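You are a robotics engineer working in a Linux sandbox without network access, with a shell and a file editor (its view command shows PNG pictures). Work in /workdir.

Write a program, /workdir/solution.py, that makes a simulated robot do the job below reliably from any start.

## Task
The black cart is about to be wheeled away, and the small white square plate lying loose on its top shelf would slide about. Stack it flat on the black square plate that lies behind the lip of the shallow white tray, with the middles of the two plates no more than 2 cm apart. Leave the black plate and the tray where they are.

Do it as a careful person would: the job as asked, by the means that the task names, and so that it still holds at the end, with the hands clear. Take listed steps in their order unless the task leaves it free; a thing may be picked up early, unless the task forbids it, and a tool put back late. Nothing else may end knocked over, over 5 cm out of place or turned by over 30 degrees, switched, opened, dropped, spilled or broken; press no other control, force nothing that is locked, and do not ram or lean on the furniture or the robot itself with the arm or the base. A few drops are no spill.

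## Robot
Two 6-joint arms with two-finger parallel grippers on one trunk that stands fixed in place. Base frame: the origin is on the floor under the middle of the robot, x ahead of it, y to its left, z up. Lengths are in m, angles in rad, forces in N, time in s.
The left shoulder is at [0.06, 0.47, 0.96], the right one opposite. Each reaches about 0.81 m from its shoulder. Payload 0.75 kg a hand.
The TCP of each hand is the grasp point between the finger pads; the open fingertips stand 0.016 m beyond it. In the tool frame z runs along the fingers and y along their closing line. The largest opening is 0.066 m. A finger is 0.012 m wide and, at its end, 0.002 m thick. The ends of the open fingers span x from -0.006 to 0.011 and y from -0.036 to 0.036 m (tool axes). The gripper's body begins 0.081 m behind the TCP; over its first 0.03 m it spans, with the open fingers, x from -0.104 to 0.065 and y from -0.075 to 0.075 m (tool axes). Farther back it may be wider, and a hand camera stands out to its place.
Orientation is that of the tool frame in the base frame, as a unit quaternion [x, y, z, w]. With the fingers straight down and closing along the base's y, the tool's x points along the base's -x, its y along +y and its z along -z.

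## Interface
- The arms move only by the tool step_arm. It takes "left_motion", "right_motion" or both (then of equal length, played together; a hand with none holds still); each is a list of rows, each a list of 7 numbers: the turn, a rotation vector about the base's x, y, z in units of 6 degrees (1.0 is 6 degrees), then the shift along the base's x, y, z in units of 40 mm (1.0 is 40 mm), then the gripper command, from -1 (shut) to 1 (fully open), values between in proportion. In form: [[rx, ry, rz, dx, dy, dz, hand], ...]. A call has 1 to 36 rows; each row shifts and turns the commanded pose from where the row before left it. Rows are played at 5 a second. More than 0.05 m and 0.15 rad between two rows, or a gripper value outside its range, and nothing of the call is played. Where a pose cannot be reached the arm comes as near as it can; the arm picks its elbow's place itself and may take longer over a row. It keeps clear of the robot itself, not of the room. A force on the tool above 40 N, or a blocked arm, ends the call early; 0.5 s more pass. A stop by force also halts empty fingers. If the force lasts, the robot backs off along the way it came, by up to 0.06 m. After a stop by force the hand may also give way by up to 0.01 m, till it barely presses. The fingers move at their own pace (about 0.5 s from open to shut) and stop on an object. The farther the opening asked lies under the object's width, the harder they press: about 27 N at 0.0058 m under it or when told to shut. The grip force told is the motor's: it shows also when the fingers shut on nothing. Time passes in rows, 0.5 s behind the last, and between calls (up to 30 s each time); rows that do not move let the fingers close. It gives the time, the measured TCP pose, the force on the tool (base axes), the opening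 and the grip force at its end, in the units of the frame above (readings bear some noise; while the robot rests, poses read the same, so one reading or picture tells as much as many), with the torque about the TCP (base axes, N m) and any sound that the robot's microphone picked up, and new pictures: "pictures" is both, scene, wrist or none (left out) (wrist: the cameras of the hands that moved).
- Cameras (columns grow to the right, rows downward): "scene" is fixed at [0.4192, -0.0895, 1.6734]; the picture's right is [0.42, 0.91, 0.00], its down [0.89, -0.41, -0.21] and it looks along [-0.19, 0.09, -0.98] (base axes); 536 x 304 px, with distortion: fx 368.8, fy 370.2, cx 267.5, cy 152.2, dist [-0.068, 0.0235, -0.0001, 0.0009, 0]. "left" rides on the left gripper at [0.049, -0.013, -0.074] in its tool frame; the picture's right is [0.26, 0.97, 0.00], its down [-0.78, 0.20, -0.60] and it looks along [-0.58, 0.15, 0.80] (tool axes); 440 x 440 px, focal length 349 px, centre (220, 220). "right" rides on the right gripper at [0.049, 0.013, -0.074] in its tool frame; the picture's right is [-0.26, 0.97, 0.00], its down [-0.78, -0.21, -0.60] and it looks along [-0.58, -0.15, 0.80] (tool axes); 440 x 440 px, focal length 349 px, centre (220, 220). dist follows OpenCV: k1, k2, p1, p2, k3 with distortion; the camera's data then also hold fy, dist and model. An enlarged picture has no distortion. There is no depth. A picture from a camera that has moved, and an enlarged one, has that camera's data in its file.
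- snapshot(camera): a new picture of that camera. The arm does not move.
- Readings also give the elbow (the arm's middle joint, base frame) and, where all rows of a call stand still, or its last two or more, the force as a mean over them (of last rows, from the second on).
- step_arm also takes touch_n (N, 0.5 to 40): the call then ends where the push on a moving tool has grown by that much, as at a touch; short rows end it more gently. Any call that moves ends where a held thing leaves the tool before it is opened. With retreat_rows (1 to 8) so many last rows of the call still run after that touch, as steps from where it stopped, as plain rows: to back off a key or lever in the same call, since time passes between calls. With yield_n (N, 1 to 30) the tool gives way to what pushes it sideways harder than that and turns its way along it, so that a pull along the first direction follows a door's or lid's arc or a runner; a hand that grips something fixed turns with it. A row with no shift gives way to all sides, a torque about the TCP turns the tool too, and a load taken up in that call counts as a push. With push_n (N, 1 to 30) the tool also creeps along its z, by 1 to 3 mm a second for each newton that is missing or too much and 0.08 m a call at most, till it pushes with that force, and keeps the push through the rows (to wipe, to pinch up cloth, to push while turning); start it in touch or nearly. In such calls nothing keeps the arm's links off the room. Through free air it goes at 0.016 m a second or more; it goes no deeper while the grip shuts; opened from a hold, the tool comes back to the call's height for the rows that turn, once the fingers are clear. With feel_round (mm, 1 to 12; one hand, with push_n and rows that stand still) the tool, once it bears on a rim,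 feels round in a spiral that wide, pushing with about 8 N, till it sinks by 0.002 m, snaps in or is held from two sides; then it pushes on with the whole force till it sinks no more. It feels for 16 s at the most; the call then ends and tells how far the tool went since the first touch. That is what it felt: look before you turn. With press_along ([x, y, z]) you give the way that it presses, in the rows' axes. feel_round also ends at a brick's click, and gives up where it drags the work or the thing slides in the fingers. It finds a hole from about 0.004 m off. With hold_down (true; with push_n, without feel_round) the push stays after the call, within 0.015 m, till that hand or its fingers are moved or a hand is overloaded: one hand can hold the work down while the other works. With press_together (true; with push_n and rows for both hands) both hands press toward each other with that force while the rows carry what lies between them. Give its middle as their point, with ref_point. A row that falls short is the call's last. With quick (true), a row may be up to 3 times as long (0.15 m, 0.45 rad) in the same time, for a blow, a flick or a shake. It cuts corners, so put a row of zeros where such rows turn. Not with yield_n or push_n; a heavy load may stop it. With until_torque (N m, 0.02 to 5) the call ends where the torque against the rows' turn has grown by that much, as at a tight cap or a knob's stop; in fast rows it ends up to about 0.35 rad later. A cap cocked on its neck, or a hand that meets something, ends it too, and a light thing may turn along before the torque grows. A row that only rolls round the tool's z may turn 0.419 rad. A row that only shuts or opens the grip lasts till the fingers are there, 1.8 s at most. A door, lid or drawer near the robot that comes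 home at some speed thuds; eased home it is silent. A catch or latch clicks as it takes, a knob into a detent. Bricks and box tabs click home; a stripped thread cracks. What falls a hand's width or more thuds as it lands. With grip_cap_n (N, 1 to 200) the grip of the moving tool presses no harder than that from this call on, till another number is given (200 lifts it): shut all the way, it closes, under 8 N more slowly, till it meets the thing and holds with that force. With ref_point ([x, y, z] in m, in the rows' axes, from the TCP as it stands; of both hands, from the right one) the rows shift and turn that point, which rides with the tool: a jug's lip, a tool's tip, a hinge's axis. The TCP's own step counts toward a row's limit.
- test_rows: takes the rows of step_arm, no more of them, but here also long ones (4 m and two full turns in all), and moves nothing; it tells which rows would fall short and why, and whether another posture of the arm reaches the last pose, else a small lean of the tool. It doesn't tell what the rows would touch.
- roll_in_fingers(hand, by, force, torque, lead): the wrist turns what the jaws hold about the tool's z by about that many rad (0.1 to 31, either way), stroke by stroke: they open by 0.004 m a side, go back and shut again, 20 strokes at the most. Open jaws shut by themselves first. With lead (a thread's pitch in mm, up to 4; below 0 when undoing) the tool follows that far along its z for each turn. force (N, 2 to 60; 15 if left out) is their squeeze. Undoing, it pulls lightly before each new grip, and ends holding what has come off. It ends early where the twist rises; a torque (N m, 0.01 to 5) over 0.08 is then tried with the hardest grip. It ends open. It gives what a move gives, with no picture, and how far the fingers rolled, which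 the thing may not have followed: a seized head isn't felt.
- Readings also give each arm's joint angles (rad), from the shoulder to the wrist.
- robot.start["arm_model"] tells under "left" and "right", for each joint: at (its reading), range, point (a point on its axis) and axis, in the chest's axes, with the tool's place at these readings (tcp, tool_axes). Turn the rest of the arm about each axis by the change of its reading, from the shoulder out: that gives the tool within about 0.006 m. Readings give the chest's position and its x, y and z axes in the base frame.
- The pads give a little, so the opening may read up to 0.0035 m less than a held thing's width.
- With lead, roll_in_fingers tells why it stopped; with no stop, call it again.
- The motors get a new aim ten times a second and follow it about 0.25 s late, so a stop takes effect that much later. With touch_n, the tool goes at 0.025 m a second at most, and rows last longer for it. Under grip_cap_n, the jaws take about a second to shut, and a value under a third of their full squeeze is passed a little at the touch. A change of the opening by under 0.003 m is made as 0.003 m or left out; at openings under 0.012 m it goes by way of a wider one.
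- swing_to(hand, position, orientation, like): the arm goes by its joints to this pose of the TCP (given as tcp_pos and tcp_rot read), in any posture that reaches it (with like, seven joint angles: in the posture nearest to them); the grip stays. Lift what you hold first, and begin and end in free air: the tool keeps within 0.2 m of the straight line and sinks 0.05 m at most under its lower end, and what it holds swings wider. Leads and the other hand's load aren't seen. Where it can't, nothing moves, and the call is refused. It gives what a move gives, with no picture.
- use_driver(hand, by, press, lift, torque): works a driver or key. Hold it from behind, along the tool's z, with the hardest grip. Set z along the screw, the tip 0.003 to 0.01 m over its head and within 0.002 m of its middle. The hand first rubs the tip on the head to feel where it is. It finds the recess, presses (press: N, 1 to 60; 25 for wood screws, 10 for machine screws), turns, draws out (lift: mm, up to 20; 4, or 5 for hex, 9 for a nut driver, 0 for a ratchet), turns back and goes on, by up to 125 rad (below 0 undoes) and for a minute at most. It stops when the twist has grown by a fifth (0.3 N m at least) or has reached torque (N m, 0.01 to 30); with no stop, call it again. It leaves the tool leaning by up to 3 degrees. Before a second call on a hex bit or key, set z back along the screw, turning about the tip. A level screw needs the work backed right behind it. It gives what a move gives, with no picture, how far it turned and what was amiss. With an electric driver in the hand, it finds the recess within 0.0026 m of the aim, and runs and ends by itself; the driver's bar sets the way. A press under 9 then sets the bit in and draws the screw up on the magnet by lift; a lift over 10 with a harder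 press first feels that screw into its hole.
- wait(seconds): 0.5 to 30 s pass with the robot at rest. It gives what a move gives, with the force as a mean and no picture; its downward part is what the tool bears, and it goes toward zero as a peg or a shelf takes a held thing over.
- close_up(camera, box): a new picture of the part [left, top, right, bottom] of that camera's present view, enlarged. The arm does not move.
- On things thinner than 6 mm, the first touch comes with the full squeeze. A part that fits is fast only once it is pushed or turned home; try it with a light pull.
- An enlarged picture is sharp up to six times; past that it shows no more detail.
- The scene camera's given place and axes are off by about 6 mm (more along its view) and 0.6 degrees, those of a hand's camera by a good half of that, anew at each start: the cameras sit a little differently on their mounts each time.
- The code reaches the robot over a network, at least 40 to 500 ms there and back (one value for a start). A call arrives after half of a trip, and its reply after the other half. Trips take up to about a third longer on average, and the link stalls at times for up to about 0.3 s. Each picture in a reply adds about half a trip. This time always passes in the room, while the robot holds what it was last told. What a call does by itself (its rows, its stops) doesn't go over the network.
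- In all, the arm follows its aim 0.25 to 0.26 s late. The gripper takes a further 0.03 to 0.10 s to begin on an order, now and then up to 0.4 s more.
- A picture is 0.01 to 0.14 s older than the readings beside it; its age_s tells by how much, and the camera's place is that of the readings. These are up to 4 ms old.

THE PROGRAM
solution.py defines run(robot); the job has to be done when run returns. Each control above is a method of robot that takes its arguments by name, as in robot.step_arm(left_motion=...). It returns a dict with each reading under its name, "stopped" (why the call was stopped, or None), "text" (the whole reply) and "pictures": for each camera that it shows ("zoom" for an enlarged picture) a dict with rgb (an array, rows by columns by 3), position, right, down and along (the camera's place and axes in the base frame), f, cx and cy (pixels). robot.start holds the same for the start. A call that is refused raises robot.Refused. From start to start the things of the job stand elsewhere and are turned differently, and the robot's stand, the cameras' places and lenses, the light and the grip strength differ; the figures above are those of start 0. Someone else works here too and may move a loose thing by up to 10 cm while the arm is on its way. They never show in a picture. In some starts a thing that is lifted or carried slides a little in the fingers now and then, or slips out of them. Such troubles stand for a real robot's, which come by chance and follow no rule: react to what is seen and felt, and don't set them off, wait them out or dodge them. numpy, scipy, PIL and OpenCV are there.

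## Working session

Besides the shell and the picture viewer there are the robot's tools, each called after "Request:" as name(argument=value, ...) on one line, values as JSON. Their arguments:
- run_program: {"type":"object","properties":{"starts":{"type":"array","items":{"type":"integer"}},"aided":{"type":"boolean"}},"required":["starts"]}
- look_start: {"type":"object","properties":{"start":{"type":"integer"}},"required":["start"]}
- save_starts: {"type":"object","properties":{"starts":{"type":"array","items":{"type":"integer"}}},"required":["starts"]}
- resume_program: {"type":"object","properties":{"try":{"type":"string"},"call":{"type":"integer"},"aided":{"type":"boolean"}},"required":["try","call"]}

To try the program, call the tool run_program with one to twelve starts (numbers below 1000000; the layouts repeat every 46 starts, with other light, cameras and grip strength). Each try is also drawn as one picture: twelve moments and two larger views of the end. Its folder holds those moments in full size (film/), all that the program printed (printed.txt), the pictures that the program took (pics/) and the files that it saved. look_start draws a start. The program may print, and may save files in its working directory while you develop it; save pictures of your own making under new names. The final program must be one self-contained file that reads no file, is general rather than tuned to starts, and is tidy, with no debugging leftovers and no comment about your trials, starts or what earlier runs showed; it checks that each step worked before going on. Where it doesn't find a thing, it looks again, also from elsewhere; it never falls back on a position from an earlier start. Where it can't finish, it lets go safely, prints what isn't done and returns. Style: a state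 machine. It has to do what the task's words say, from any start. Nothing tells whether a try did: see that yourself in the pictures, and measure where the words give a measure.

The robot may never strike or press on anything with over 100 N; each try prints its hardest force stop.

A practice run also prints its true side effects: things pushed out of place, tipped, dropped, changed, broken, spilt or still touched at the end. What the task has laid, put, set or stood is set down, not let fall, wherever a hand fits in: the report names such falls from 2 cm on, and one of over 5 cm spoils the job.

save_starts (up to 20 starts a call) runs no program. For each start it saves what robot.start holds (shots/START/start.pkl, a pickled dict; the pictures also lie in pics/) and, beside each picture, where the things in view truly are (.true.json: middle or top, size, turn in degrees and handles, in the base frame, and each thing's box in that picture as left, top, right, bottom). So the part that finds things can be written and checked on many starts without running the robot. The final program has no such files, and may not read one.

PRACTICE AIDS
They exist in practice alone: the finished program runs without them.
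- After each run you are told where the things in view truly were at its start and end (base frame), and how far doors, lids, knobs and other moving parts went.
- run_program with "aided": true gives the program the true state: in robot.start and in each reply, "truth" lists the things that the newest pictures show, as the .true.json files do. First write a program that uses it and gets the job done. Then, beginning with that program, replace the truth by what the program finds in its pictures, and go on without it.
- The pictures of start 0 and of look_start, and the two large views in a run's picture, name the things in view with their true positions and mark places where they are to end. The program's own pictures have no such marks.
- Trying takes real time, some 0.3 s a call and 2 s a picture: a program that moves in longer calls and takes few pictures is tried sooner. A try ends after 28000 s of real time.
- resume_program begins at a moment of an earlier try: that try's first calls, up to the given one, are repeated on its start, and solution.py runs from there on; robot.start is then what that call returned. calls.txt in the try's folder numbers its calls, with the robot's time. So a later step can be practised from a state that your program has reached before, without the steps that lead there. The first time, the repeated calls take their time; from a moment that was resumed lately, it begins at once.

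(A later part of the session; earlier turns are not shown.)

```bash
cd /workdir && sleep 1; sed -n 1,420p solution.py
```

```text
"""Stack the loose white plate on the black plate that lies in the tray.

The plate is barely narrower than the open gripper, and the arm's readings are
off by more than that margin. So each hand camera is first located against its
own fingers, and all fine moves are steered by the pose of a plate as that
camera sees it. The job itself is the state machine `Job` at the end.
"""
import enum
import itertools
from collections import Counter, namedtuple

import cv2
import numpy as np
from scipy.ndimage import map_coordinates
from scipy.optimize import least_squares, linprog
from scipy.spatial.transform import Rotation

# The cart and the things on it (m).
SHELF_Z, RIM_HIGH = 0.85, 0.025
SIDE, THICK = 0.06, 0.006
TRAY_LONG, TRAY_WIDE, TRAY_HIGH = 0.18, 0.10, 0.012
TRAY_FLOOR, TRAY_LIP = 0.004, 0.004
WHITE_Z = SHELF_Z + THICK / 2
BLACK_Z = WHITE_Z + TRAY_FLOOR

# The gripper, in the tool frame. FINGER holds the corners of one shut finger,
# FINGER_EDGES the straight edges between them and how many points sample each,
# BODY the front corners of the gripper's housing.
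FINGER = 1e-3 * np.array([
    [8.25, 0.05, 16.3], [-1.5, -0.1, 15.85], [-25.15, 6.47, -50.35],
    [15.15, 4.13, -20.3], [8.4, 1.95, 15.7], [15.6, 17.63, -20.25],
    [1.95, 1.86, -1.55], [7.55, 4.87, -30.3], [-15.55, 6.67, -50.35]])
FINGER_EDGES = [(0, 1, 6), (1, 2, 24), (0, 3, 14), (4, 5, 14), (6, 7, 10), (6, 8, 10)]
TIP = FINGER[:2].mean(axis=0)
BODY = np.array(list(itertools.product([-0.104, 0.065], [-0.075, 0.075], [-0.081])))
OPENING = 0.066
SIGN = {"left": 1, "right": -1}

UP = np.array([0.0, 0.0, 1.0])
DEG = np.pi / 180


# ---------------------------------------------------------------- geometry

def turn(vector):
    return cv2.Rodrigues(np.asarray(vector, float))[0]


def turn_vector(matrix):
    return Rotation.from_matrix(matrix).as_rotvec()


def wrap(angle, period):
    return (angle + period / 2) % period - period / 2


def flat_distance(a, b):
    return float(np.hypot(a[0] - b[0], a[1] - b[1]))


class Pose:
    """A rigid transform: position p and axes R."""

    def __init__(self, p, R=None):
        self.p = np.array(p, float)
        self.R = np.eye(3) if R is None else np.array(R, float)

    @classmethod
    def level(cls, x, y, z, yaw):
        return cls([x, y, z], turn(yaw * UP))

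    def __matmul__(self, other):
        return Pose(self.p + self.R @ other.p, self.R @ other.R)

    def __call__(self, points):
        return np.asarray(points) @ self.R.T + self.p

    @property
    def inv(self):
        return Pose(-self.R.T @ self.p, self.R.T)

    @property
    def yaw(self):
        return float(np.arctan2(self.R[1, 0], self.R[0, 0]))

    @property
    def tilt(self):
        return float(np.arccos(np.clip(self.R[2, 2], -1, 1)))

    def shifted(self, by):
        return Pose(self.p + by, self.R)

    def nudged(self, x):
        """Shifted by x[:3] mm and turned about its own origin by x[3:6] degrees."""
        return Pose(self.p + 1e-3 * x[:3], turn(DEG * x[3:6]) @ self.R)

    def squared_to(self, other):
        """The same square plate, with its sides named as `other` names them."""
        quarters = np.round((self.inv @ other).yaw / (np.pi / 2))
        return self @ Pose.level(0, 0, 0, quarters * np.pi / 2)


# ------------------------------------------------------------------ vision

class Picture:
    """A picture with its lens. Points are given in the camera's own frame."""

    def __init__(self, data):
        rgb = np.ascontiguousarray(data["rgb"])
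        self.f = np.array([data["f"], data.get("fy", data["f"])])
        self.c = np.array([data["cx"], data["cy"]]) - 0.5
        if data.get("dist") is not None:
            lens = np.array([[self.f[0], 0, self.c[0]], [0, self.f[1], self.c[1]], [0, 0, 1]])
            rgb = cv2.undistort(rgb, lens, np.array(data["dist"], float))
        self.rgb = rgb
        self.raw = rgb.astype(np.float32).mean(axis=2)
        self.grey = cv2.GaussianBlur(self.raw, (0, 0), 0.8)
        low, high = np.percentile(self.grey[::2, ::2], [15, 99])
        self.white = np.clip(5 * (self.grey - low) / max(high - low, 30) - 0.75, 0, 1)
        self.pose = Pose(data["position"], np.c_[data["right"], data["down"], data["along"]])
        self.clear = np.zeros(self.grey.shape, np.uint8)
        self.clear[3:-3, 3:-3] = 1

    def project(self, points):
        return points[..., :2] / np.maximum(points[..., 2:], 0.005) * self.f + self.c

    def shows(self, pixels):
        return map_coordinates(self.clear, [pixels[..., 1], pixels[..., 0]], order=0) > 0

    def silhouette(self, pixels, grown=0):
        """The mask of these pixels' hull, grown or shrunk by so many pixels."""
        mask = np.zeros_like(self.clear)
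        hull = cv2.convexHull(pixels.round().astype(np.int32))
        cv2.fillConvexPoly(mask, hull, 1)
        cv2.polylines(mask, [hull], True, int(grown >= 0), 2 * abs(grown) + 1)
        return mask > 0

    def hide_fingers(self, mount, width):
        for corners in finger_corners(width):
            root = corners[4] + 1.25 * (corners[5] - corners[4])
            outline = self.project(mount.inv(np.vstack([corners, root])))
            low = [[outline[-1, 0], 2 * self.grey.shape[0]]]
            self.clear[self.silhouette(np.vstack([outline, low]), 3)] = 0


def find_edges(image, pixels, normals, span):
    """The steepest step within `span` px along each normal: its place and its slope."""
    offsets = np.arange(-span - 0.5, span + 0.6, 0.25)
    path = pixels[:, None] + normals[:, None] * offsets[:, None]
    values = map_coordinates(image, [path[..., 1], path[..., 0]], order=1, mode="nearest")
    slopes = np.abs(values[:, 4:] - values[:, :-4])
    offsets = offsets[2:-2]
    best, slope = slopes.argmax(axis=1), slopes.max(axis=1)
    weights = np.maximum(slopes - 0.6 * slope[:, None], 0) + 1e-9
    weights *= np.abs(offsets - offsets[best, None]) <= 1.5
    shift = (weights * offsets).sum(axis=1) / weights.sum(axis=1)
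    slope[(best == 0) | (best == len(offsets) - 1)] = 0
    return pixels + normals * shift[:, None], slope


def unit_normals(starts, ends):
    along = ends - starts
    along = along / (np.linalg.norm(along, axis=-1, keepdims=True) + 1e-9)
    return np.stack([along[..., 1], -along[..., 0]], axis=-1)


def softened(residuals, scale):
    """Residuals whose squares add up to the Cauchy loss."""
    return np.sign(residuals) * scale * np.sqrt(np.log1p((residuals / scale) ** 2))


def nominal_mount(hand):
    """The hand camera's given pose in the tool frame."""
    s = SIGN[hand]
    axes = [[0.2561 * s, -0.7758, -0.5766], [0.9666, 0.2054 * s, 0.1529 * s], [0, -0.5966, 0.8026]]
    return Pose([0.049, -0.013 * s, -0.074], Rotation.from_matrix(axes).as_matrix())


def finger_corners(width):
    corners = FINGER + [0, width / 2, 0]
    return np.array([corners, corners * [1, -1, 1]])


def finger_samples(width):
    """Points on the fingers' edges, and beside each a second one on the same edge."""
    points, ahead = [], []
    for corners in finger_corners(width):
        for a, b, count in FINGER_EDGES:
            share = np.linspace(0.15, 0.9, count)[:, None]
            points.append(corners[a] + share * (corners[b] - corners[a]))
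            ahead.append(points[-1] + 0.05 * (corners[b] - corners[a]))
    return np.array([np.vstack(points), np.vstack(ahead)])


def locate_camera(hand, shots):
    """The camera's true pose in the tool frame, from (picture, opening) pairs.

    The fingers stay put in the pictures while all else changes. Returns the pose
    and the share of the fingers' edges that some picture confirms.
    """
    nominal = nominal_mount(hand)
    lens = shots[0][0]
    images = [np.sqrt(cv2.GaussianBlur(picture.grey, (0, 0), 0.6) + 10) for picture, _ in shots]
    samples = finger_samples(np.median([width for _, width in shots]))

    field = 0
    for image in images:
        gx, gy = cv2.Sobel(image, -1, 1, 0) / 8, cv2.Sobel(image, -1, 0, 1) / 8
        strength = gx * gx + gy * gy + 0.0025
        field += np.dstack([gx * gx - gy * gy, 2 * gx * gy]) / strength[..., None]
    field = np.pad(cv2.GaussianBlur(field, (0, 0), 2.5), ((1, 1), (1, 1), (0, 0)))
    across = np.arange(-9, 9.1, 0.75)
    seen_from = nominal.inv(samples[:, ::2])
    candidates = []
    for depth in np.arange(-18, 18.1, 1.5):
        shifts = 1e-3 * np.array(list(itertools.product(across, across, [depth])))
        pixels, ahead = lens.project(seen_from[:, None] - shifts[:, None])
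        nx, ny = np.moveaxis(unit_normals(pixels, ahead), -1, 0)
        index = np.clip(pixels.round().astype(int) + 1, 0, np.array(field.shape[1::-1]) - 1)
        values = field[index[..., 1], index[..., 0]]
        scores = (values[..., 0] * (nx * nx - ny * ny) + values[..., 1] * 2 * nx * ny).sum(axis=1)
        candidates.append((scores.max(), shifts[scores.argmax()]))
    x = np.r_[1e3 * nominal.R @ max(candidates, key=lambda c: c[0])[1], 0, 0, 0]

    for span in (6, 4, 2):
        pixels, ahead = lens.project(nominal.nudged(x).inv(samples))
        inside = ((pixels > 6) & (pixels < 2 * lens.c - 6)).all(axis=1)
        edges = [find_edges(image, pixels, unit_normals(pixels, ahead), span) for image in images]
        found = np.array([points for points, _ in edges])
        usable = np.array([(slope > 0.08) & inside for _, slope in edges])

        def gaps(x):
            pixels, ahead = lens.project(nominal.nudged(x).inv(samples))
            return ((found - pixels) * unit_normals(pixels, ahead)).sum(axis=-1)

        x = least_squares(lambda x: np.r_[softened(gaps(x)[usable], span / 4) / np.sqrt(len(shots)),
                                          x[:3] / 5, x[3:] / 0.3], x, method="lm").x
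    confirmed = (usable & (np.abs(gaps(x)) < 0.8)).any(axis=0)
    return nominal.nudged(x), confirmed.sum() / max(inside.sum(), 1)


# Corners 0-3 run round the plate's top, 4-7 lie under them.
PLATE_CORNERS = np.array([[x * SIDE / 2, y * SIDE / 2, z * THICK / 2]
                          for z in (1, -1) for x, y in ((1, -1), (1, 1), (-1, 1), (-1, -1))])
NEXT_CORNER = np.array([1, 2, 3, 0, 5, 6, 7, 4])
DIRECTIONS = 16

Fit = namedtuple("Fit", "pose score")


def best_of(fits):
    return max(fits, key=lambda fit: fit.score)


def crisp_edges(picture):
    """For each direction of its normal, how clearly a sharp straight edge runs through each pixel.

    A faint sharp edge counts like a strong one and soft shading not at all, so
    that the white plate shows against the white tray.
    """
    y, x = np.mgrid[-10:11, -10:11]
    slopes = []
    for width, angle in itertools.product((1, 2.5), np.arange(DIRECTIONS) * np.pi / DIRECTIONS):
        across, along = x * np.cos(angle) + y * np.sin(angle), y * np.cos(angle) - x * np.sin(angle)
        kernel = across * np.exp(-(across / width) ** 2 / 2 - (along / 4) ** 2 / 2)
        slopes.append(np.abs(cv2.filter2D(picture.raw, -1, kernel / (kernel * across).sum())))
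    fine, broad = np.split(np.array(slopes), 2)
    grain = 0.25 + 2.5 * float(np.percentile(fine[:, ::8, ::8], 40))
    crisp = np.maximum(fine - 1.2 * broad, 0) ** 2 * (fine > 0.75 * fine.max(axis=0))
    return crisp / (crisp + grain ** 2)


class PlateFinder:
    """Finds a plate's pose in one picture's camera frame."""

    def __init__(self, picture):
        self.picture = picture
        edges = crisp_edges(picture) * picture.clear
        self.maps = {}
        for slack in (5, 2, 0):
            disc = cv2.getStructuringElement(cv2.MORPH_ELLIPSE, (2 * slack + 3,) * 2)
            maps = [cv2.GaussianBlur(cv2.dilate(layer, disc), (0, 0), 0.6 + slack / 2)
                    for layer in edges]
            self.maps[slack] = np.where(picture.clear, maps, np.float32(0.45))

    def cells(self, pixels):
        index = np.clip(pixels + 0.5, 0, np.array(self.picture.grey.shape[::-1]) - 1).astype(int)
        return index[..., 1], index[..., 0]

    def corners(self, guess, nudges):
        turns = Rotation.from_rotvec(DEG * nudges[:, 3:]).as_matrix()
        corners = PLATE_CORNERS @ turns.transpose(0, 2, 1) + 1e-3 * nudges[:, None, :3]
        return self.picture.project(guess(corners))

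    def rate(self, corners, dark, slack):
        """How well each set of corner pixels fits a plate in the picture, 1 at best."""
        ends = corners[:, NEXT_CORNER]
        normals = unit_normals(corners, ends)
        angles = np.arctan2(normals[..., 1], normals[..., 0])
        layers = np.round(angles * DIRECTIONS / np.pi).astype(int) % DIRECTIONS
        shares = np.linspace(0.07, 0.93, 8 if slack else 20)[:, None, None, None]
        rows, columns = self.cells(corners + shares * (ends - corners))
        edges = self.maps[slack][layers, rows, columns].mean(axis=0)
        side_shows = ((corners[:, 4:] - corners[:, :4]) * normals[:, :4]).sum(axis=-1) < 0
        sides = np.where(side_shows, 0.25 * edges[:, :4] + 0.75 * edges[:, 4:], edges[:, :4])
        middle = corners[:, :4].mean(axis=1, keepdims=True)
        rim = np.hstack([corners[:, :4], (corners + ends)[:, :4] / 2, middle])
        cells = self.cells(middle + 0.75 * (rim - middle))
        wrong = np.abs(self.picture.white[cells] - (not dark)) * self.picture.clear[cells]
        return sides.mean(axis=1) - np.maximum(wrong.mean(axis=1) - 0.12, 0)

    def search(self, guess, spread, dark):
        """Hill-climb from the best of many poses within `spread` (mm, degrees) of the guess."""
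        random = np.random.default_rng(0)
        unmoved = self.corners(guess, np.zeros((1, 6)))
        moves = (self.corners(guess, np.eye(6)) - unmoved).reshape(6, -1)
        x = random.uniform(-1, 1, (20000, 6)) * spread
        for slack, climbers in ((5, 120), (2, 40), (0, 6)):
            def rate(x):
                beyond = np.maximum(np.abs(x) / spread - 1, 0).sum(axis=1)
                return self.rate(self.corners(guess, x), dark, slack) - 0.2 * beyond

            x = x[np.argsort(-rate(x))[:climbers]]
            shape = np.linalg.cholesky(np.linalg.inv(
                moves @ moves.T / (1.5 + 1.5 * slack) ** 2 + np.diag(16 / np.square(spread))))
            for _ in range(8):
                tried = x[:, None] + random.normal(size=(climbers, 16, 6)) @ shape.T
                tried[:, 0] = x
                scores = rate(tried.reshape(-1, 6)).reshape(climbers, -1)
                x = tried[np.arange(climbers), scores.argmax(axis=1)]
        return [guess @ Pose([0, 0, 0]).nudged(nudge) for nudge in x[np.argsort(-rate(x))[:3]]]

    def refine(self, guess):
        """Fit the plate's outline to the nearest edges, to a fraction of a pixel."""
        picture, x = self.picture, np.zeros(6)
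        for image, span in ((np.log(picture.grey + 8), 3), (picture.grey, 2)):
            corners = self.corners(guess, x[None])[0]
            hull = cv2.convexHull(np.float32(corners), returnPoints=False).ravel()
            rows = []
            for a, b in zip(hull, np.roll(hull, -1)):
                count = int(np.linalg.norm(PLATE_CORNERS[a] - PLATE_CORNERS[b]) / 0.0024)
                rows += [(a, b, share) for share in np.linspace(0, 1, count + 2)[1:-1]]
            a, b, share = (np.array(column) for column in zip(*rows))
            pixels = corners[a] + share[:, None] * (corners[b] - corners[a])
            normals = unit_normals(corners[a], corners[b])
            found = find_edges(image, pixels, normals, span)[0]
            slope = find_edges(picture.grey, found, normals, 2)[1]
            weights = picture.shows(pixels) * picture.shows(found) * slope ** 2 / (slope ** 2 + 9)

            def residuals(x):
                corners = self.corners(guess, x[None])[0]
                gaps = ((found - corners[a]) * unit_normals(corners[a], corners[b])).sum(axis=-1)
                return np.r_[weights * softened(gaps, span / 4), x / 4]

            x = least_squares(residuals, x, method="lm", max_nfev=100, ftol=1e-4).x
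        return guess @ Pose([0, 0, 0]).nudged(x)

    def find(self, guess, spread, dark=False):
        poses = [self.refine(pose) for pose in self.search(guess, np.array(spread, float), dark)]
        corners = self.picture.project(np.array([pose(PLATE_CORNERS) for pose in poses]))
        return best_of(map(Fit, poses, self.rate(corners, dark, 0)))


def black_shows(picture, black, held):
    """Whether the black plate peeps out from under the held one where it should (camera frame)."""
    corners = picture.project(black(PLATE_CORNERS))
    free = (picture.clear > 0) & ~picture.silhouette(picture.project(held(PLATE_CORNERS)), 4)
    inside = picture.grey[free & picture.silhouette(corners, -4)]
    around = picture.grey[free & picture.silhouette(corners, 30) & ~picture.silhouette(corners, 12)]
    return min(inside.size, around.size) < 500 or inside.mean() < 0.6 * around.mean()


# ------------------------------------------------------------------ layout

FOOTPRINT = np.mgrid[-1:1:25j, -1:1:25j, 0:1].reshape(3, -1).T * SIDE / 2


class ShelfMap:
    """A picture redrawn as seen from straight above: rows along x, columns along y."""

    def __init__(self, picture, middle, half, step):
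        self.step = step
        axes = [m + np.arange(-h, h, step) for m, h in zip(middle, half)]
        x, y = np.meshgrid(*axes, indexing="ij")
        self.points = np.dstack([x, y, np.full_like(x, SHELF_Z + TRAY_FLOOR + THICK)])
        pixels = picture.project(picture.pose.inv(self.points)).astype(np.float32)
        low, high = np.percentile(picture.rgb[picture.clear > 0][::3], [20, 99.7], axis=0)
        rgb = cv2.remap(picture.rgb, pixels[..., 0], pixels[..., 1], cv2.INTER_LINEAR)
        self.seen = picture.shows(pixels)
        self.shade = ((rgb - low) / np.maximum(high - low, 30)).min(axis=2)
        self.white = np.clip(4 * self.shade - 1, 0, 1) * self.seen
        self.dark = (1 - self.white) * self.seen

    def inside(self, pose, length, width):
        local = np.abs(pose.inv(self.points))
        return (local[..., 0] < length / 2) & (local[..., 1] < width / 2)

    def match(self, within, around, size, z, yaws, band=None, allowed=True):
        """The rectangle with the best mean of `within` inside less `around` just outside.

        With `band`, only that much of the rectangle's border counts as inside.
        """
        margin = 0.01
        half = int((np.hypot(*size) / 2 + 1.5 * margin) / self.step)
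        x, y = np.mgrid[-half:half + 1, -half:half + 1] * self.step
        best = Fit(None, -np.inf)
        for yaw in yaws:
            c, s = np.cos(yaw), np.sin(yaw)
            depth = np.minimum(size[0] / 2 - abs(c * x + s * y), size[1] / 2 - abs(c * y - s * x))
            outer, body, core = (np.clip((depth - d) / self.step + 0.5, 0, 1)
                                 for d in (-margin, 0, band or max(size)))
            gain, loss = (cv2.filter2D(np.float32(image), -1, kernel / kernel.sum(),
                                       borderType=cv2.BORDER_CONSTANT)
                          for image, kernel in ((within, body - core), (around, outer - body)))
            scores = np.where(allowed, gain - loss, -9)
            peak = np.unravel_index(scores.argmax(), scores.shape)
            if scores[peak] > best.score:
                best = Fit(Pose.level(*self.points[peak][:2], z, yaw), float(scores[peak]))
        return best
```

```bash
cd /workdir && sed -n 420,800p solution.py
```

```text
    def find_tray(self, yaws):
        return self.match(self.white, self.white, (TRAY_LONG, TRAY_WIDE), SHELF_Z, yaws, band=0.012)

    def find_black(self, tray):
        room = self.inside(tray, TRAY_LONG - SIDE, TRAY_WIDE - SIDE)
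        yaws = tray.yaw + np.arange(-44, 45, 2) * DEG
        return self.match(self.dark, self.dark, (SIDE, SIDE), BLACK_Z, yaws, allowed=room)

    def find_white(self, tray):
        """The white plate where it lies on the bare shelf."""
        stray = self.white * ~self.inside(tray, TRAY_LONG + 0.006, TRAY_WIDE + 0.006)
        yaws = np.arange(-45, 45, 3) * DEG
        return self.match(stray - self.dark, stray, (SIDE, SIDE), WHITE_Z, yaws)

    def bare_black(self, tray, black):
        """The share of the black plate that shows in the tray, or may do so out of view."""
        shows = self.inside(tray, TRAY_LONG - 0.016, TRAY_WIDE - 0.016) & (self.shade < 0.2)
        bare = np.where(self.seen, shows, self.inside(black, SIDE, SIDE))
        return float(bare.sum() * (self.step / SIDE) ** 2)


def find_white_on_tray(picture, tray):
    """The white plate where it lies in the tray or on its lip, as a level pose, or None."""
    finder, camera = PlateFinder(picture), picture.pose
    guesses = [tray @ Pose([x, y, TRAY_HIGH]) for x in (-0.07, 0, 0.07) for y in (-0.044, 0.044)]
    fit = best_of(finder.find(camera.inv @ guess, [36, 45, 8, 12, 12, 45]) for guess in guesses)
    if fit.score < 0.83:
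        return None
    ray = camera.R @ fit.pose.p
    middle = camera.p + ray * (BLACK_Z + THICK - camera.p[2]) / ray[2]
    return Pose.level(*middle, (camera @ fit.pose).yaw)


class Layout(namedtuple("Layout", "tray black")):
    """The poses of the tray and of the black plate in it."""

    def shifted(self, by):
        return Layout(self.tray.shifted(by), self.black.shifted(by))

    def depth_in_tray(self, points):
        local = np.abs(self.tray.inv(points))
        return np.minimum(TRAY_LONG / 2 - local[:, 0], TRAY_WIDE / 2 - local[:, 1])

    def ground(self, points):
        """The height of what lies under each point."""
        depth = self.depth_in_tray(points)
        on_black = np.abs(self.black.inv(points)[:, :2]).max(axis=1) < SIDE / 2
        return SHELF_Z + np.select([on_black, depth > TRAY_LIP, depth > 0],
                                   [TRAY_FLOOR + THICK, TRAY_FLOOR, TRAY_HIGH], 0.0)

    def clear_of_tray(self, plate, margin):
        return self.depth_in_tray(plate(FOOTPRINT)).max() < -margin

    def settle(self, plate):
        """How a plate comes to rest when it is lowered from this level pose."""
        plane = np.c_[FOOTPRINT[:, :2], np.ones(len(FOOTPRINT))]
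        dx, dy, z = linprog([0, 0, 1], A_ub=-plane, b_ub=-self.ground(plate(FOOTPRINT)),
                            bounds=(None, None)).x
        return Pose([*plate.p[:2], z + THICK / 2], plate.R @ turn([dy, -dx, 0]))

    def is_stacked(self, plate):
        return flat_distance(plate.p, self.black.p) < 0.012 and plate.tilt < 1 * DEG


# --------------------------------------------------------------------- arm

JOINTS = [0, 1, 3, 4, 5, 6]
JOINT_DOUBT = np.diag(np.array([0.7, 0.7, 0.7, 1.8, 1.3, 3.0]) * DEG) ** 2
SIGHTING_DOUBT = np.diag([0.0007, 0.35 * DEG, 0.35 * DEG]) ** 2
EASY_STRETCH, MAX_STRETCH = 0.52, 0.598
TRAVEL_Z = SHELF_Z + 0.17
PARKING = [(0.33, 0.55, 1.12), (0.22, 0.26, 1.12)]
OPEN, SHUT = 1.0, -1.0


class Interrupted(Exception):
    """A move ended early."""


def hand_axes(heading, lean):
    """Fingers down and leaning towards `heading`, with their closing line level."""
    return turn(heading * UP) @ turn([0, -lean, 0]) @ np.diag([-1.0, 1.0, -1.0])


def gap(a, b):
    """The shift and the turn that take pose a to pose b."""
    return np.r_[b.p - a.p, turn_vector(b.R @ a.R.T)]


def rows_for(step, stride):
    """The rows that a shift and turn take at `stride` m, or three times as many rad, a row."""
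    length = max(np.linalg.norm(step[:3]), np.linalg.norm(step[3:]) / 3)
    return max(1, int(np.ceil(length / stride)))


class Arm:
    """One arm, moved by its true pose as far as that is known.

    True joint angles are the readings `q` plus `error`, which is learned from
    plates that are seen lying level at a known height. Each joint trails its
    command by its friction, so the commands lead by as much.
    """

    def __init__(self, robot, hand):
        self.robot, self.hand = robot, hand
        model, chest = robot.start["arm_model"][hand], np.array(robot.start["chest position"])
        self.posture = list(model["at"])
        self.pivots = np.array(model["point"])[JOINTS] + chest
        self.axes = np.array(model["axis"])[JOINTS]
        self.tool = Pose(chest + model["tcp"], turn(turn_vector(np.transpose(model["tool_axes"]))))
        self.shoulder = self.pivots[1]
        self.error, self.doubt = np.zeros(6), JOINT_DOUBT
        self.way, self.trim = np.ones(6), np.zeros((2, 6))
        self.command, self.grip, self.mark = None, OPEN, None
        self.mount, self.mount_quality = nominal_mount(hand), 0.0
        self.read(robot.start)
        self.q_sighted = self.q
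        self.shots = [(Picture(robot.start["pictures"][hand]), self.width)]

    def forward(self, q):
        """The tool's pose at these joint angles, and its Jacobian."""
        link, axes, pivots = Pose([0, 0, 0]), [], []
        for axis, pivot, angle in zip(self.axes, self.pivots, q - np.array(self.posture)[JOINTS]):
            axes.append(link.R @ axis)
            pivots.append(link(pivot))
            link = link @ Pose(pivot, turn(axis * angle)) @ Pose(-pivot)
        pose = link @ self.tool
        return pose, np.c_[np.cross(axes, pose.p - pivots), axes].T

    def solve(self, goal, q):
        for _ in range(30):
            pose, jacobian = self.forward(q + self.error)
            miss = gap(pose, goal)
            if np.abs(miss).max() < 1e-5:
                break
            step = np.linalg.solve(jacobian.T @ jacobian + 1e-5 * np.eye(6), jacobian.T @ miss)
            q = q + step * min(1, 0.2 / np.abs(step).max())
        return q

    def read(self, reply):
        q = np.array(reply[f"{self.hand}_joint angles"])[JOINTS]
        told = Pose(reply[f"{self.hand}_tcp_pos"],
                    Rotation.from_quat(reply[f"{self.hand}_tcp_rot"]).as_matrix())
        pose, jacobian = self.forward(q)
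        weighted = jacobian.T * [25, 25, 25, 0.5, 0.5, 0.5]
        self.q = q + np.linalg.solve(weighted @ jacobian + np.eye(6), weighted @ gap(pose, told))
        self.width = reply[f"{self.hand}_width"]

    def pose_at(self, q):
        return self.forward(q + self.error)[0]

    @property
    def pose(self):
        return self.pose_at(self.q)

    @property
    def camera(self):
        return self.pose @ self.mount

    def to_wrist(self, pose):
        return pose([0, 0, -0.2]) - self.shoulder

    def stretch(self, pose):
        return float(np.linalg.norm(self.to_wrist(pose)))

    def drawn_in(self, pose, stretch):
        """The pose, shifted level towards the shoulder if it is stretched farther than that."""
        x, y, z = self.to_wrist(pose)
        share = min(1, np.sqrt(stretch ** 2 - z ** 2) / np.hypot(x, y))
        return pose.shifted((share - 1) * np.array([x, y, 0]))

    def aim(self, q, way=0):
        """The pose to command so that joints going this way (1, -1, or 0 at rest) end at q."""
        out = np.hypot(*self.to_wrist(self.forward(q)[0])[:2])
        sag = 1e-3 * np.array([0, -50 * out, -6, 0, -1.5, 0])
        friction = 1e-3 * np.array([2.5, 4 + 36 * out, 8.5, 3, 4, 2.5])
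        trim = ((1 + way) * self.trim[0] + (1 - way) * self.trim[1]) / 2
        return self.forward(q + sag + way * friction + trim)[0]

    def play(self, steps):
        rows = [[*(step[3:] / (6 * DEG)), *(step[:3] / 0.04), self.grip] for step in steps]
        for first in range(0, len(rows), 36):
            reply = self.robot.step_arm(
                **{f"{self.hand}_motion": np.array(rows[first:first + 36]).tolist()})
            self.read(reply)
            if reply["stopped"]:
                self.command = None
                raise Interrupted(reply["stopped"])

    def follow(self, aims):
        steps = []
        for step in map(gap, [self.command] + aims, aims):
            count = rows_for(step, 0.045)
            steps += [step / count] * count
        self.command = aims[-1]
        self.play(steps + [np.zeros(6)])

    def move(self, *goals, stride=0.012, touching=False):
        """Go straight from goal to goal, by `stride` a row."""
        if self.command is None:
            self.regain_command()
        aims, start, wanted, held = [], self.pose, self.q, self.q
        for goal in goals:
            goal = self.drawn_in(goal, MAX_STRETCH)
            whole = gap(start, goal)
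            for share in np.linspace(0, 1, rows_for(whole, stride) + 1)[1:]:
                wanted = self.solve(Pose(start.p + share * whole[:3],
                                         turn(share * whole[3:]) @ start.R), wanted)
                reverses = (wanted - held) * self.way < -0.0012
                if reverses.any():
                    self.way = np.where(reverses, -self.way, self.way)
                    aims.append(self.aim(held, self.way))
                held = np.where((wanted - held) * self.way > 0, wanted, held)
                aims.append(self.aim(held, self.way))
            start = goal
        self.follow(aims)
        if not touching:
            self.trim += 0.6 * np.clip(held - self.q, -0.01, 0.01) * [self.way > 0, self.way < 0]

    def relax(self):
        """Stay in place, but stop pressing."""
        self.follow([self.aim(self.q)])

    def swing(self, pose):
        reply = self.robot.swing_to(hand=self.hand, position=pose.p.tolist(), like=self.posture,
                                    orientation=Rotation.from_matrix(pose.R).as_quat().tolist())
        self.read(reply)
        self.command = None if reply["stopped"] else pose
        if reply["stopped"]:
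            raise Interrupted(reply["stopped"])

    def regain_command(self):
        """Rows are steps from the commanded pose, so after a stop that has to be known again."""
        try:
            self.swing(self.aim(self.q))
        except self.robot.Refused:
            self.command = self.forward(self.q)[0]

    def park(self, spot=PARKING[0]):
        """Rise clear of the cart, open the fingers and leave the scene camera's view."""
        parked = Pose(np.multiply(spot, [1, SIGN[self.hand], 1]), hand_axes(0, 0))
        if self.pose.p[2] < SHELF_Z + 0.06:
            self.move(self.pose.shifted(0.025 * UP), stride=0.006)
        self.grip = OPEN
        if self.pose.p[2] < TRAVEL_Z - 0.03:
            high = self.pose.shifted((TRAVEL_Z - self.pose.p[2]) * UP)
            self.move(self.drawn_in(high, EASY_STRETCH + 0.02), stride=0.025)
        if self.command is None or flat_distance(self.pose.p, parked.p) > 0.05:
            self.swing(parked)
        self.doubt = JOINT_DOUBT

    def set_grip(self, grip):
        self.grip = grip
        self.play([np.zeros(6)] * 4)

    @property
    def holding(self):
        return self.grip == SHUT and self.width > THICK / 2

    def picture(self):
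        data = self.robot.snapshot(camera=self.hand)["pictures"][self.hand]
        if self.width > OPENING - 0.001 and (len(self.shots) < 4 or self.mount_quality < 0.9):
            self.shots = self.shots[-4:] + [(Picture(data), self.width)]
            self.mount, self.mount_quality = locate_camera(self.hand, self.shots)
        picture = Picture(data)
        picture.hide_fingers(self.mount, self.width)
        return picture

    def sight(self, expected, level, dark=False):
        """Look for a plate near the `expected` pose. Returns its pose, or None.

        A plate that is known to lie `level` at the expected height corrects the arm.
        """
        finder, tilt = PlateFinder(self.picture()), 6 if level else 14
        fit = best_of(finder.find(self.camera.inv @ expected, spread, dark)
                      for spread in ([4, 4, 3, 2, 2, 3], [30, 30, 15, tilt, tilt, 12]))
        if fit.score < 0.78 or (level and not self.learn(fit.pose, expected.p[2])):
            return None
        plate = self.camera @ fit.pose
        return Pose.level(*plate.p[:2], expected.p[2], plate.yaw) if level else plate

    def learn(self, seen, z):
        """A Kalman step on `error` from a level plate at height z. False if that is implausible."""
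        travel = np.abs(self.q - self.q_sighted).max()
        doubt = self.doubt + JOINT_DOUBT * (0.002 + 0.1 * travel)
        pose, jacobian = self.forward(self.q + self.error)
        plate = self.camera @ seen
        rise = jacobian[2] + np.cross(jacobian[3:].T, plate.p - pose.p)[:, 2]
        effect = np.vstack([rise, jacobian[3:5]])
        miss = np.r_[z - plate.p[2], np.cross(plate.R[:, 2], UP)[:2]]
        weight = np.linalg.inv(effect @ doubt @ effect.T + SIGHTING_DOUBT)
        if miss @ weight @ miss > 50:
            return False
        gain = doubt @ effect.T @ weight
        self.error, self.doubt = self.error + gain @ miss, doubt - gain @ effect @ doubt
        self.q_sighted = self.q
        return True

    def remember(self, pose):
        """Keep a nearby pose by the joint readings, so that it outlasts changes of `error`."""
        self.mark = self.q, self.pose.inv @ pose

    def recall(self):
        q, pose = self.mark
        return self.pose_at(q) @ pose


# ---------------------------------------------------------------- planning

LEANS = np.array([-15, 0, 10, 20, 26, 32, 36, 40, 45]) * DEG
SETBACKS = (0.0, 0.008, 0.015)
SKEWS = np.array([0, -10, 10, -18, 18]) * DEG
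TIP_GAP = 0.0007
LOWEST_BODY = SHELF_Z + RIM_HIGH + 0.01
FINGER_ROOM = 1e-3 * np.array(list(itertools.product(
    [-1.5, 8.25], [-39, -36, -33, 33, 36, 39], [16])))

# `grasp` is the tool's pose in the plate's frame. `plate` and `goal` are that
# frame before and after the move, and `stacks` tells whether this ends the job.
Plan = namedtuple("Plan", "effort arm grasp plate goal stacks")
NO_PLAN = Plan(np.inf, None, None, None, None, False)


def easiest(plans):
    return min(plans, key=lambda plan: plan.effort, default=NO_PLAN)


def grasp_pose(lean, setback):
    """A grasp with the tips just over the plate's underside, `setback` behind its middle."""
    axes = hand_axes(0, lean)
    tips = FINGER[:2] @ axes.T
    return Pose([-setback - tips[:, 0].mean(), 0, TIP_GAP - THICK / 2 - tips[:, 2].min()], axes)


def raised(plate, grasp, height):
    return plate @ grasp.shifted(height * UP)


def viewpoint(plate, grasp, height):
    """A pose above the grasp, set back so that the plate stays in the hand camera's view."""
    lean = np.arcsin(grasp.R[0, 2])
    return plate @ grasp.shifted([-height * np.tan(20 * DEG + 0.6 * lean), 0, height])


def approach_side(arm, plate):
    return arm.hand, round(plate.yaw / (np.pi / 4))


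def facings(arm, plate, skews=(0,)):
    """The plate's frames that face away from the shoulder, also skewed, each with its effort."""
    outward = np.arctan2(*(plate.p - arm.shoulder)[1::-1])
    for quarter, skew in itertools.product(range(4), skews):
        frame = plate @ Pose.level(0, 0, 0, quarter * np.pi / 2 + skew)
        aside = abs(wrap(frame.yaw - outward, 2 * np.pi))
        if aside < 90 * DEG:
            yield frame, 0.2 * aside ** 2 + (skew / (20 * DEG)) ** 2


def pose_effort(arm, pose):
    """Grows near full stretch, where friction reads as force, and as the housing nears the rim."""
    stretch, headroom = arm.stretch(pose), pose(BODY)[:, 2].min() - LOWEST_BODY
    if stretch > MAX_STRETCH or headroom < 0:
        return np.inf
    return (max(stretch - EASY_STRETCH, 0) / 0.036) ** 4 + 2 * np.exp(-headroom / 0.012)


def plan_transfer(arm, layout, plate, goal, stacks, misses):
    """The easiest way for this arm to take the plate to the goal in one grip."""
    starts = [(frame, effort + 3 * misses[approach_side(arm, frame)])
              for frame, effort in facings(arm, plate)]
    ends = list(facings(arm, goal, SKEWS if stacks else (0,)))
    plans = []
    for lean, setback in itertools.product(LEANS, SETBACKS):
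        grasp = grasp_pose(lean, setback)
        awkward = 0.3 * abs(lean) + (setback / 0.016) ** 2
        puts = [(end, effort + pose_effort(arm, end @ grasp)) for end, effort in ends]
        for start, pick in starts:
            room = (start @ grasp)(FINGER_ROOM)
            in_the_way = max((layout.ground(room) - room[:, 2]).max(), 0)
            pick += awkward + pose_effort(arm, start @ grasp) + in_the_way / 0.002
```

```bash
cd /workdir && sed -n 800,1160p solution.py
```

```text
            pick += awkward + pose_effort(arm, start @ grasp) + in_the_way / 0.002
            plans += [Plan(pick + put + 0.3 * abs(wrap(end.yaw - start.yaw, 2 * np.pi)),
                           arm, grasp, start, end, stacks) for end, put in puts]
    return easiest(plans)


def plan_job(arms, stackers, layout, plate, misses):
    """The next move: onto the stack by one of `stackers`, or first turned on the shelf.

    A hand leans only along a side of the plate. So a far plate comes within
    reach of one arm once the other has turned a side towards it.
    """
    top = layout.black.shifted(THICK * UP)

    def stack_from(spot):
        return easiest(plan_transfer(arm, layout, spot, top, True, misses) for arm in stackers)

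    best = stack_from(plate)
    extra_grip = 2.5
    for share, yaw in itertools.product(np.arange(0, 0.5, 0.12), np.arange(0, 90, 15) * DEG):
        spot = Pose.level(*(plate.p + share * (layout.tray.p - plate.p))[:2], WHITE_Z, yaw)
        if best.effort > extra_grip and layout.clear_of_tray(spot, 0.015):
            first = easiest(plan_transfer(arm, layout, plate, spot, False, misses) for arm in arms)
            effort = first.effort + extra_grip + stack_from(spot).effort
            best = easiest([best, first._replace(effort=effort)])
    return best


# --------------------------------------------------------------------- job

WORKSPACE = (0.55, -0.05), (0.4, 0.7)  # the middle and half size of the area searched
CARRY_Z = SHELF_Z + TRAY_HIGH + 0.019
MAX_SURVEYS, MAX_STOPS, MAX_RETURNS = 12, 10, 2

# The fingertips' height over their planned grasp as they shut: lowest, aim and highest.
FULL_DEPTH, SHORT_DEPTH = (-np.inf, -0.0005, 0.001), (-0.0002, 0.001, 0.002)

State = enum.Enum("State", "SURVEY PLAN SIGHT_GOAL SIGHT_PLATE DESCEND GRIP LIFT "
                           "CARRY LOWER RELEASE RECOVER GIVE_UP END")


class Job:
    """The state machine. Each state has a method of its name that returns the next state.

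    Every put-down and every setback leads back to SURVEY, and the job counts as
    done only when that sees the white plate lying on the black one. `misses`
    counts failed approaches by hand and side, so that PLAN tries another.
    """

    def __init__(self, robot):
        self.robot = robot
        self.arms = [Arm(robot, hand) for hand in SIGN]
        self.layout = self.white = None
        self.bare_black = 1.0
        self.black_is_free = self.white_is_level = False
        self.arm = self.grasp = self.goal = None
        self.stacks = False
        self.sighted, self.misses = set(), Counter()
        self.surveys = self.stops = self.returns = 0
        self.trouble = None

    def run(self):
        state = State.SURVEY
        while state is not State.END:
            try:
                state = getattr(self, state.name.lower())()
            except (Interrupted, self.robot.Refused) as stop:
                self.trouble = f"a move was stopped ({stop})"
                state = State.RECOVER

    def setback(self, trouble, state=State.SURVEY):
        self.trouble = trouble
        return state

    # Looking at the whole shelf

    def views(self):
        """Pictures of the shelf with their camera's name: from above first, then from the hands."""
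        for spot in PARKING:
            for arm in sorted(self.arms, key=lambda arm: arm is not self.arm):
                arm.park(spot)
            yield "scene", Picture(self.robot.snapshot(camera="scene")["pictures"]["scene"])
        for arm, inward in itertools.product(self.arms, (40, 15, 60)):
            heading = -SIGN[arm.hand] * inward * DEG
            place = arm.shoulder + turn(heading * UP) @ [0.4, 0, 0.11]
            self.travel(arm, Pose(place, hand_axes(heading, -10 * DEG)))
            yield arm.hand, arm.picture()

    def scene_close_up(self, picture, tray):
        around = tray.p + list(itertools.product([-0.12, 0.12], [-0.12, 0.12], [0]))
        pixels = np.clip(picture.project(picture.pose.inv(around)), 0, picture.grey.shape[::-1])
        box = np.r_[pixels.min(axis=0), pixels.max(axis=0)].astype(int).tolist()
        return Picture(self.robot.close_up(camera="scene", box=box)["pictures"]["zoom"])

    def read_tray(self, camera, picture, shelf):
        """Update the layout if the picture shows the tray. Returns a close view of it, or None."""
        tray = shelf.find_tray(np.arange(-90, 90, 4) * DEG)
        if tray.score < 0.61:
            return None
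        if camera == "scene":
            picture = self.scene_close_up(picture, tray.pose)
        shelf = ShelfMap(picture, tray.pose.p, (0.14, 0.14), 0.0015)
        tray = shelf.find_tray(tray.pose.yaw + np.arange(-4, 5) * DEG).pose
        black = shelf.find_black(tray)
        self.black_is_free = black.score > 0.65 and shelf.bare_black(tray, black.pose) > 0.85
        if self.black_is_free:
            self.layout = Layout(tray, black.pose)
        elif self.layout:
            before = self.layout.tray
            tray = Pose.level(*tray.p, before.yaw + wrap(tray.yaw - before.yaw, np.pi))
            self.layout = Layout(tray, tray @ before.inv @ self.layout.black)
        else:
            return None
        self.bare_black = shelf.bare_black(*self.layout)
        return picture

    def locate_white(self, shelves, tray_view):
        """The white plate as a level pose, or None."""
        loose = best_of(shelf.find_white(self.layout.tray) for shelf in shelves)
        if loose.score > 0.77 and self.black_is_free:
            return loose.pose
        likely = loose.pose if loose.score > 0.68 and self.bare_black > 0.5 else None
        return find_white_on_tray(tray_view, self.layout.tray) or likely

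    def survey(self):
        """Find the tray and both plates with the hands out of the way."""
        self.surveys += 1
        self.sighted.clear()
        shelves, tray_view = [], None
        for camera, picture in self.views():
            shelves.append(ShelfMap(picture, *WORKSPACE, 0.003))
            tray_view = self.read_tray(camera, picture, shelves[-1]) or tray_view
            if tray_view is None:
                continue
            white = self.locate_white(shelves, tray_view)
            if white is None:
                continue
            self.white = self.layout.settle(white)
            self.white_is_level = self.layout.clear_of_tray(white, 0.006)
            if self.bare_black < 0.28 and self.layout.is_stacked(self.white):
                return State.END
            return State.PLAN if self.surveys < MAX_SURVEYS else State.GIVE_UP
        return self.setback("the tray or a plate is nowhere to be seen", State.GIVE_UP)

    def plan(self):
        """Choose the hand and its grasp, anew after each closer look."""
        stackers = [arm for arm in self.arms if self.black_is_free or arm.mark]
        plan = plan_job(self.arms, stackers, self.layout, self.white, self.misses)
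        if np.isinf(plan.effort):
            return self.setback("a plate is out of reach", State.GIVE_UP)
        _, self.arm, self.grasp, self.white, self.goal, self.stacks = plan
        if self.stacks and (self.arm, "black") not in self.sighted:
            return State.SIGHT_GOAL
        return State.DESCEND if (self.arm, "white") in self.sighted else State.SIGHT_PLATE

    # Looking from the hand

    def travel(self, arm, pose):
        """Bring the empty hand to a pose over the shelf, with the other one out of its way."""
        for other in self.arms:
            if other is not arm:
                other.park()
        if flat_distance(arm.pose.p, pose.p) > 0.25 or arm.pose.p[2] > TRAVEL_Z:
            ends = [end.shifted(max(TRAVEL_Z - end.p[2], 0) * UP) for end in (arm.pose, pose)]
            arm.move(*(arm.drawn_in(end, EASY_STRETCH + 0.02) for end in ends), stride=0.04)
        arm.move(pose, stride=0.025)

    def sight_goal(self):
        """Fix the black plate's place while the hand is still empty and hides nothing."""
        arm, black = self.arm, self.layout.black.squared_to(self.goal)
        skew = Pose.level(0, 0, 0, self.goal.yaw - black.yaw)
        if self.white_is_level or not arm.mark:
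            for height in (0.056, 0.025):
                self.travel(arm, viewpoint(black @ skew, self.grasp, height))
                black = arm.sight(black, level=True, dark=True)
                if black is None:
                    self.misses[approach_side(arm, self.white)] += 0.5
                    return self.setback("the hand camera does not find the black plate")
            arm.remember(black)
            arm.move(viewpoint(black @ skew, self.grasp, 0.056))
            shift = black.p - self.layout.black.p
            self.layout, self.white = self.layout.shifted(shift), self.white.shifted(shift)
        self.sighted.add((arm, "black"))
        return State.PLAN

    def sight_plate(self):
        self.travel(self.arm, viewpoint(self.white, self.grasp, 0.06))
        white = self.arm.sight(self.white, self.white_is_level)
        if white is None:
            self.misses[approach_side(self.arm, self.white)] += 0.1
            return self.setback("the hand camera does not find the white plate")
        if not self.sighted or not self.white_is_level:
            self.layout = self.layout.shifted((white.p - self.white.p) * [1, 1, 0])
        self.white = white
        self.sighted.add((self.arm, "white"))
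        return State.PLAN

    # Picking up

    def offset_from(self, plate):
        """The fingertips' shift and turn from their grasp of a plate posed so, in its axes."""
        target, pose = plate @ self.grasp, self.arm.pose
        return (pose(TIP) - target(TIP)) @ plate.R, gap(target, pose)[3:] @ plate.R

    def descend(self):
        """Line the fingers up just above the plate, then lower them on both sides of it.

        Over the black plate they stop short, so as not to pinch that one too.
        """
        arm = self.arm
        lowest, aim, highest = FULL_DEPTH if self.black_is_free else SHORT_DEPTH
        if np.linalg.norm(self.offset_from(self.white)[1]) > 15 * DEG or arm.pose.p[2] > TRAVEL_Z:
            self.travel(arm, viewpoint(self.white, self.grasp, 0.06))
        arm.move(viewpoint(self.white, self.grasp, 0.022))
        for leeway in np.linspace(-0.0002, 0.0014, 16):
            white = arm.sight(self.white, self.white_is_level)
            if white is None:
                break
            self.white = white
            (along, across, height), twist = self.offset_from(white)
            lined_up = (abs(along) < 0.004 and abs(across) < 0.0014
                        and (np.abs(twist) < np.array([1, 3, 2]) * DEG).all())
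            straddles = height < THICK - 0.0015 and abs(across) < 0.0035 and abs(along) < 0.008
            if straddles and lowest < height < highest + leeway:
                return State.GRIP
            if straddles:
                arm.move(arm.pose.shifted((aim - height) * UP), stride=0.002, touching=aim < 0)
            elif lined_up and height < 0.016:
                arm.move(raised(white, self.grasp, aim), stride=0.004, touching=aim < 0)
            elif height < THICK + 0.002:
                arm.move(arm.pose.shifted(0.012 * UP), stride=0.005)
            else:
                arm.move(raised(white, self.grasp, 0.012), stride=0.005)
        self.misses[approach_side(arm, self.white)] += 1
        return self.setback("the fingers do not get down beside the white plate")

    def grip(self):
        self.arm.set_grip(SHUT)
        if not SIDE - 0.006 < self.arm.width < SIDE + 0.003:
            self.arm.set_grip(OPEN)
            self.misses[approach_side(self.arm, self.white)] += 0.5
            return self.setback("the fingers do not close on the white plate")
        self.grasp = self.white.inv @ self.arm.pose
        if self.stacks and self.black_is_free:
            black = self.layout.black
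            self.goal = self.arm.recall().squared_to(black) @ black.inv @ self.goal
        return State.LIFT

    @property
    def held(self):
        """The pose of the plate in the fingers."""
        return self.arm.pose @ self.grasp.inv

    def check_grasp(self):
        """See how the plate sits in the fingers now. Returns the picture."""
        arm, picture = self.arm, self.arm.picture()
        if not arm.holding:
            raise Interrupted("the white plate left the fingers")
        finder, expected = PlateFinder(picture), arm.mount.inv @ self.grasp.inv
        for spread in ([8, 4, 4, 3, 8, 3], [22, 4, 12, 4, 35, 4]):
            fit = finder.find(expected, spread)
            if fit.score > 0.72:
                self.grasp = (arm.mount @ fit.pose).inv
                break
        return picture

    def holding_at(self, plate):
        """The tool's pose that holds the plate so, or as nearly level as the housing allows.

        A plate that droops then pivots flat in the fingers as it is set down.
        """
        pose = plate @ self.grasp
        upright = Pose(TIP, turn([0, DEG * np.sign(self.grasp.R[0, 2]), 0])) @ Pose(-TIP)
        for _ in range(45):
            if pose(BODY)[:, 2].min() > LOWEST_BODY - 0.004:
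                break
            pose = pose @ upright
        return pose

    def carried_over(self, plate):
        return self.holding_at(Pose.level(*plate.p[:2], max(plate.p[2], CARRY_Z), plate.yaw))

    def lift(self):
        self.arm.move(self.carried_over(self.held), stride=0.007)
        self.check_grasp()
        return State.CARRY

    # Putting down

    def carry(self):
        """Pass low over the tray's lip, and turn back if the black plate is gone."""
        arm = self.arm
        arm.move(self.carried_over(self.held), self.carried_over(self.goal), stride=0.015)
        picture = self.check_grasp()
        black, held = arm.camera.inv @ self.goal.shifted(-THICK * UP), arm.camera.inv @ self.held
        if self.stacks and self.returns < MAX_RETURNS and not black_shows(picture, black, held):
            self.returns += 1
            arm.mark = None
            self.goal, self.stacks = self.white, False
            return self.setback("the black plate has been moved", State.CARRY)
        return State.LOWER

    def lower(self):
        """Go down until the hand stays behind its aim, so that the plate is borne."""
        down = self.holding_at(self.goal)
        self.arm.move(down.shifted(0.008 * UP), stride=0.004)
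        for height in np.arange(0.0005, -0.012, -0.0015):
            before = self.offset_from(self.goal)[0][2]
            self.arm.move(down.shifted(height * UP), stride=0.003, touching=True)
            reached = self.offset_from(self.goal)[0][2]
            stalled = abs(before - reached) < 0.0005
            if reached - height > (0.001 if stalled else 0.006):
                break
        if reached > 0.012:
            raise Interrupted("the white plate does not come down")
        return State.RELEASE

    def release(self):
        """Take the weight off the fingertips first, or they drag what they rest on as they open."""
        self.arm.relax()
        self.arm.set_grip(OPEN)
        if self.arm.width < OPENING - 0.002:
            self.arm.set_grip(OPEN)
        self.trouble = "the white plate does not stay on the black one"
        return State.SURVEY

    # Trouble

    def recover(self):
        self.stops += 1
        if self.stops > MAX_STOPS:
            return State.GIVE_UP
        if self.arm and self.arm.holding:
            return State.LIFT
        if self.arm and self.arm.grip == OPEN:
            self.misses[approach_side(self.arm, self.white)] += 1
        return State.SURVEY

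    def give_up(self):
        for arm in sorted(self.arms, key=lambda arm: arm is not self.arm):
            for action in (self.let_go, Arm.park):
                try:
                    action(arm)
                except (Interrupted, self.robot.Refused) as stop:
                    print(f"The {arm.hand} arm was stopped: {stop}")
        print(f"Not done: the white plate is not stacked on the black one, as {self.trouble}.")
        return State.END

    def let_go(self, arm):
        """Set a held plate down on whatever lies under it."""
        if arm.holding:
            self.goal = self.layout.settle(Pose.level(*self.held.p, self.held.yaw))
            try:
                self.lower()
            finally:
                arm.set_grip(OPEN)


def run(robot):
    Job(robot).run()
```

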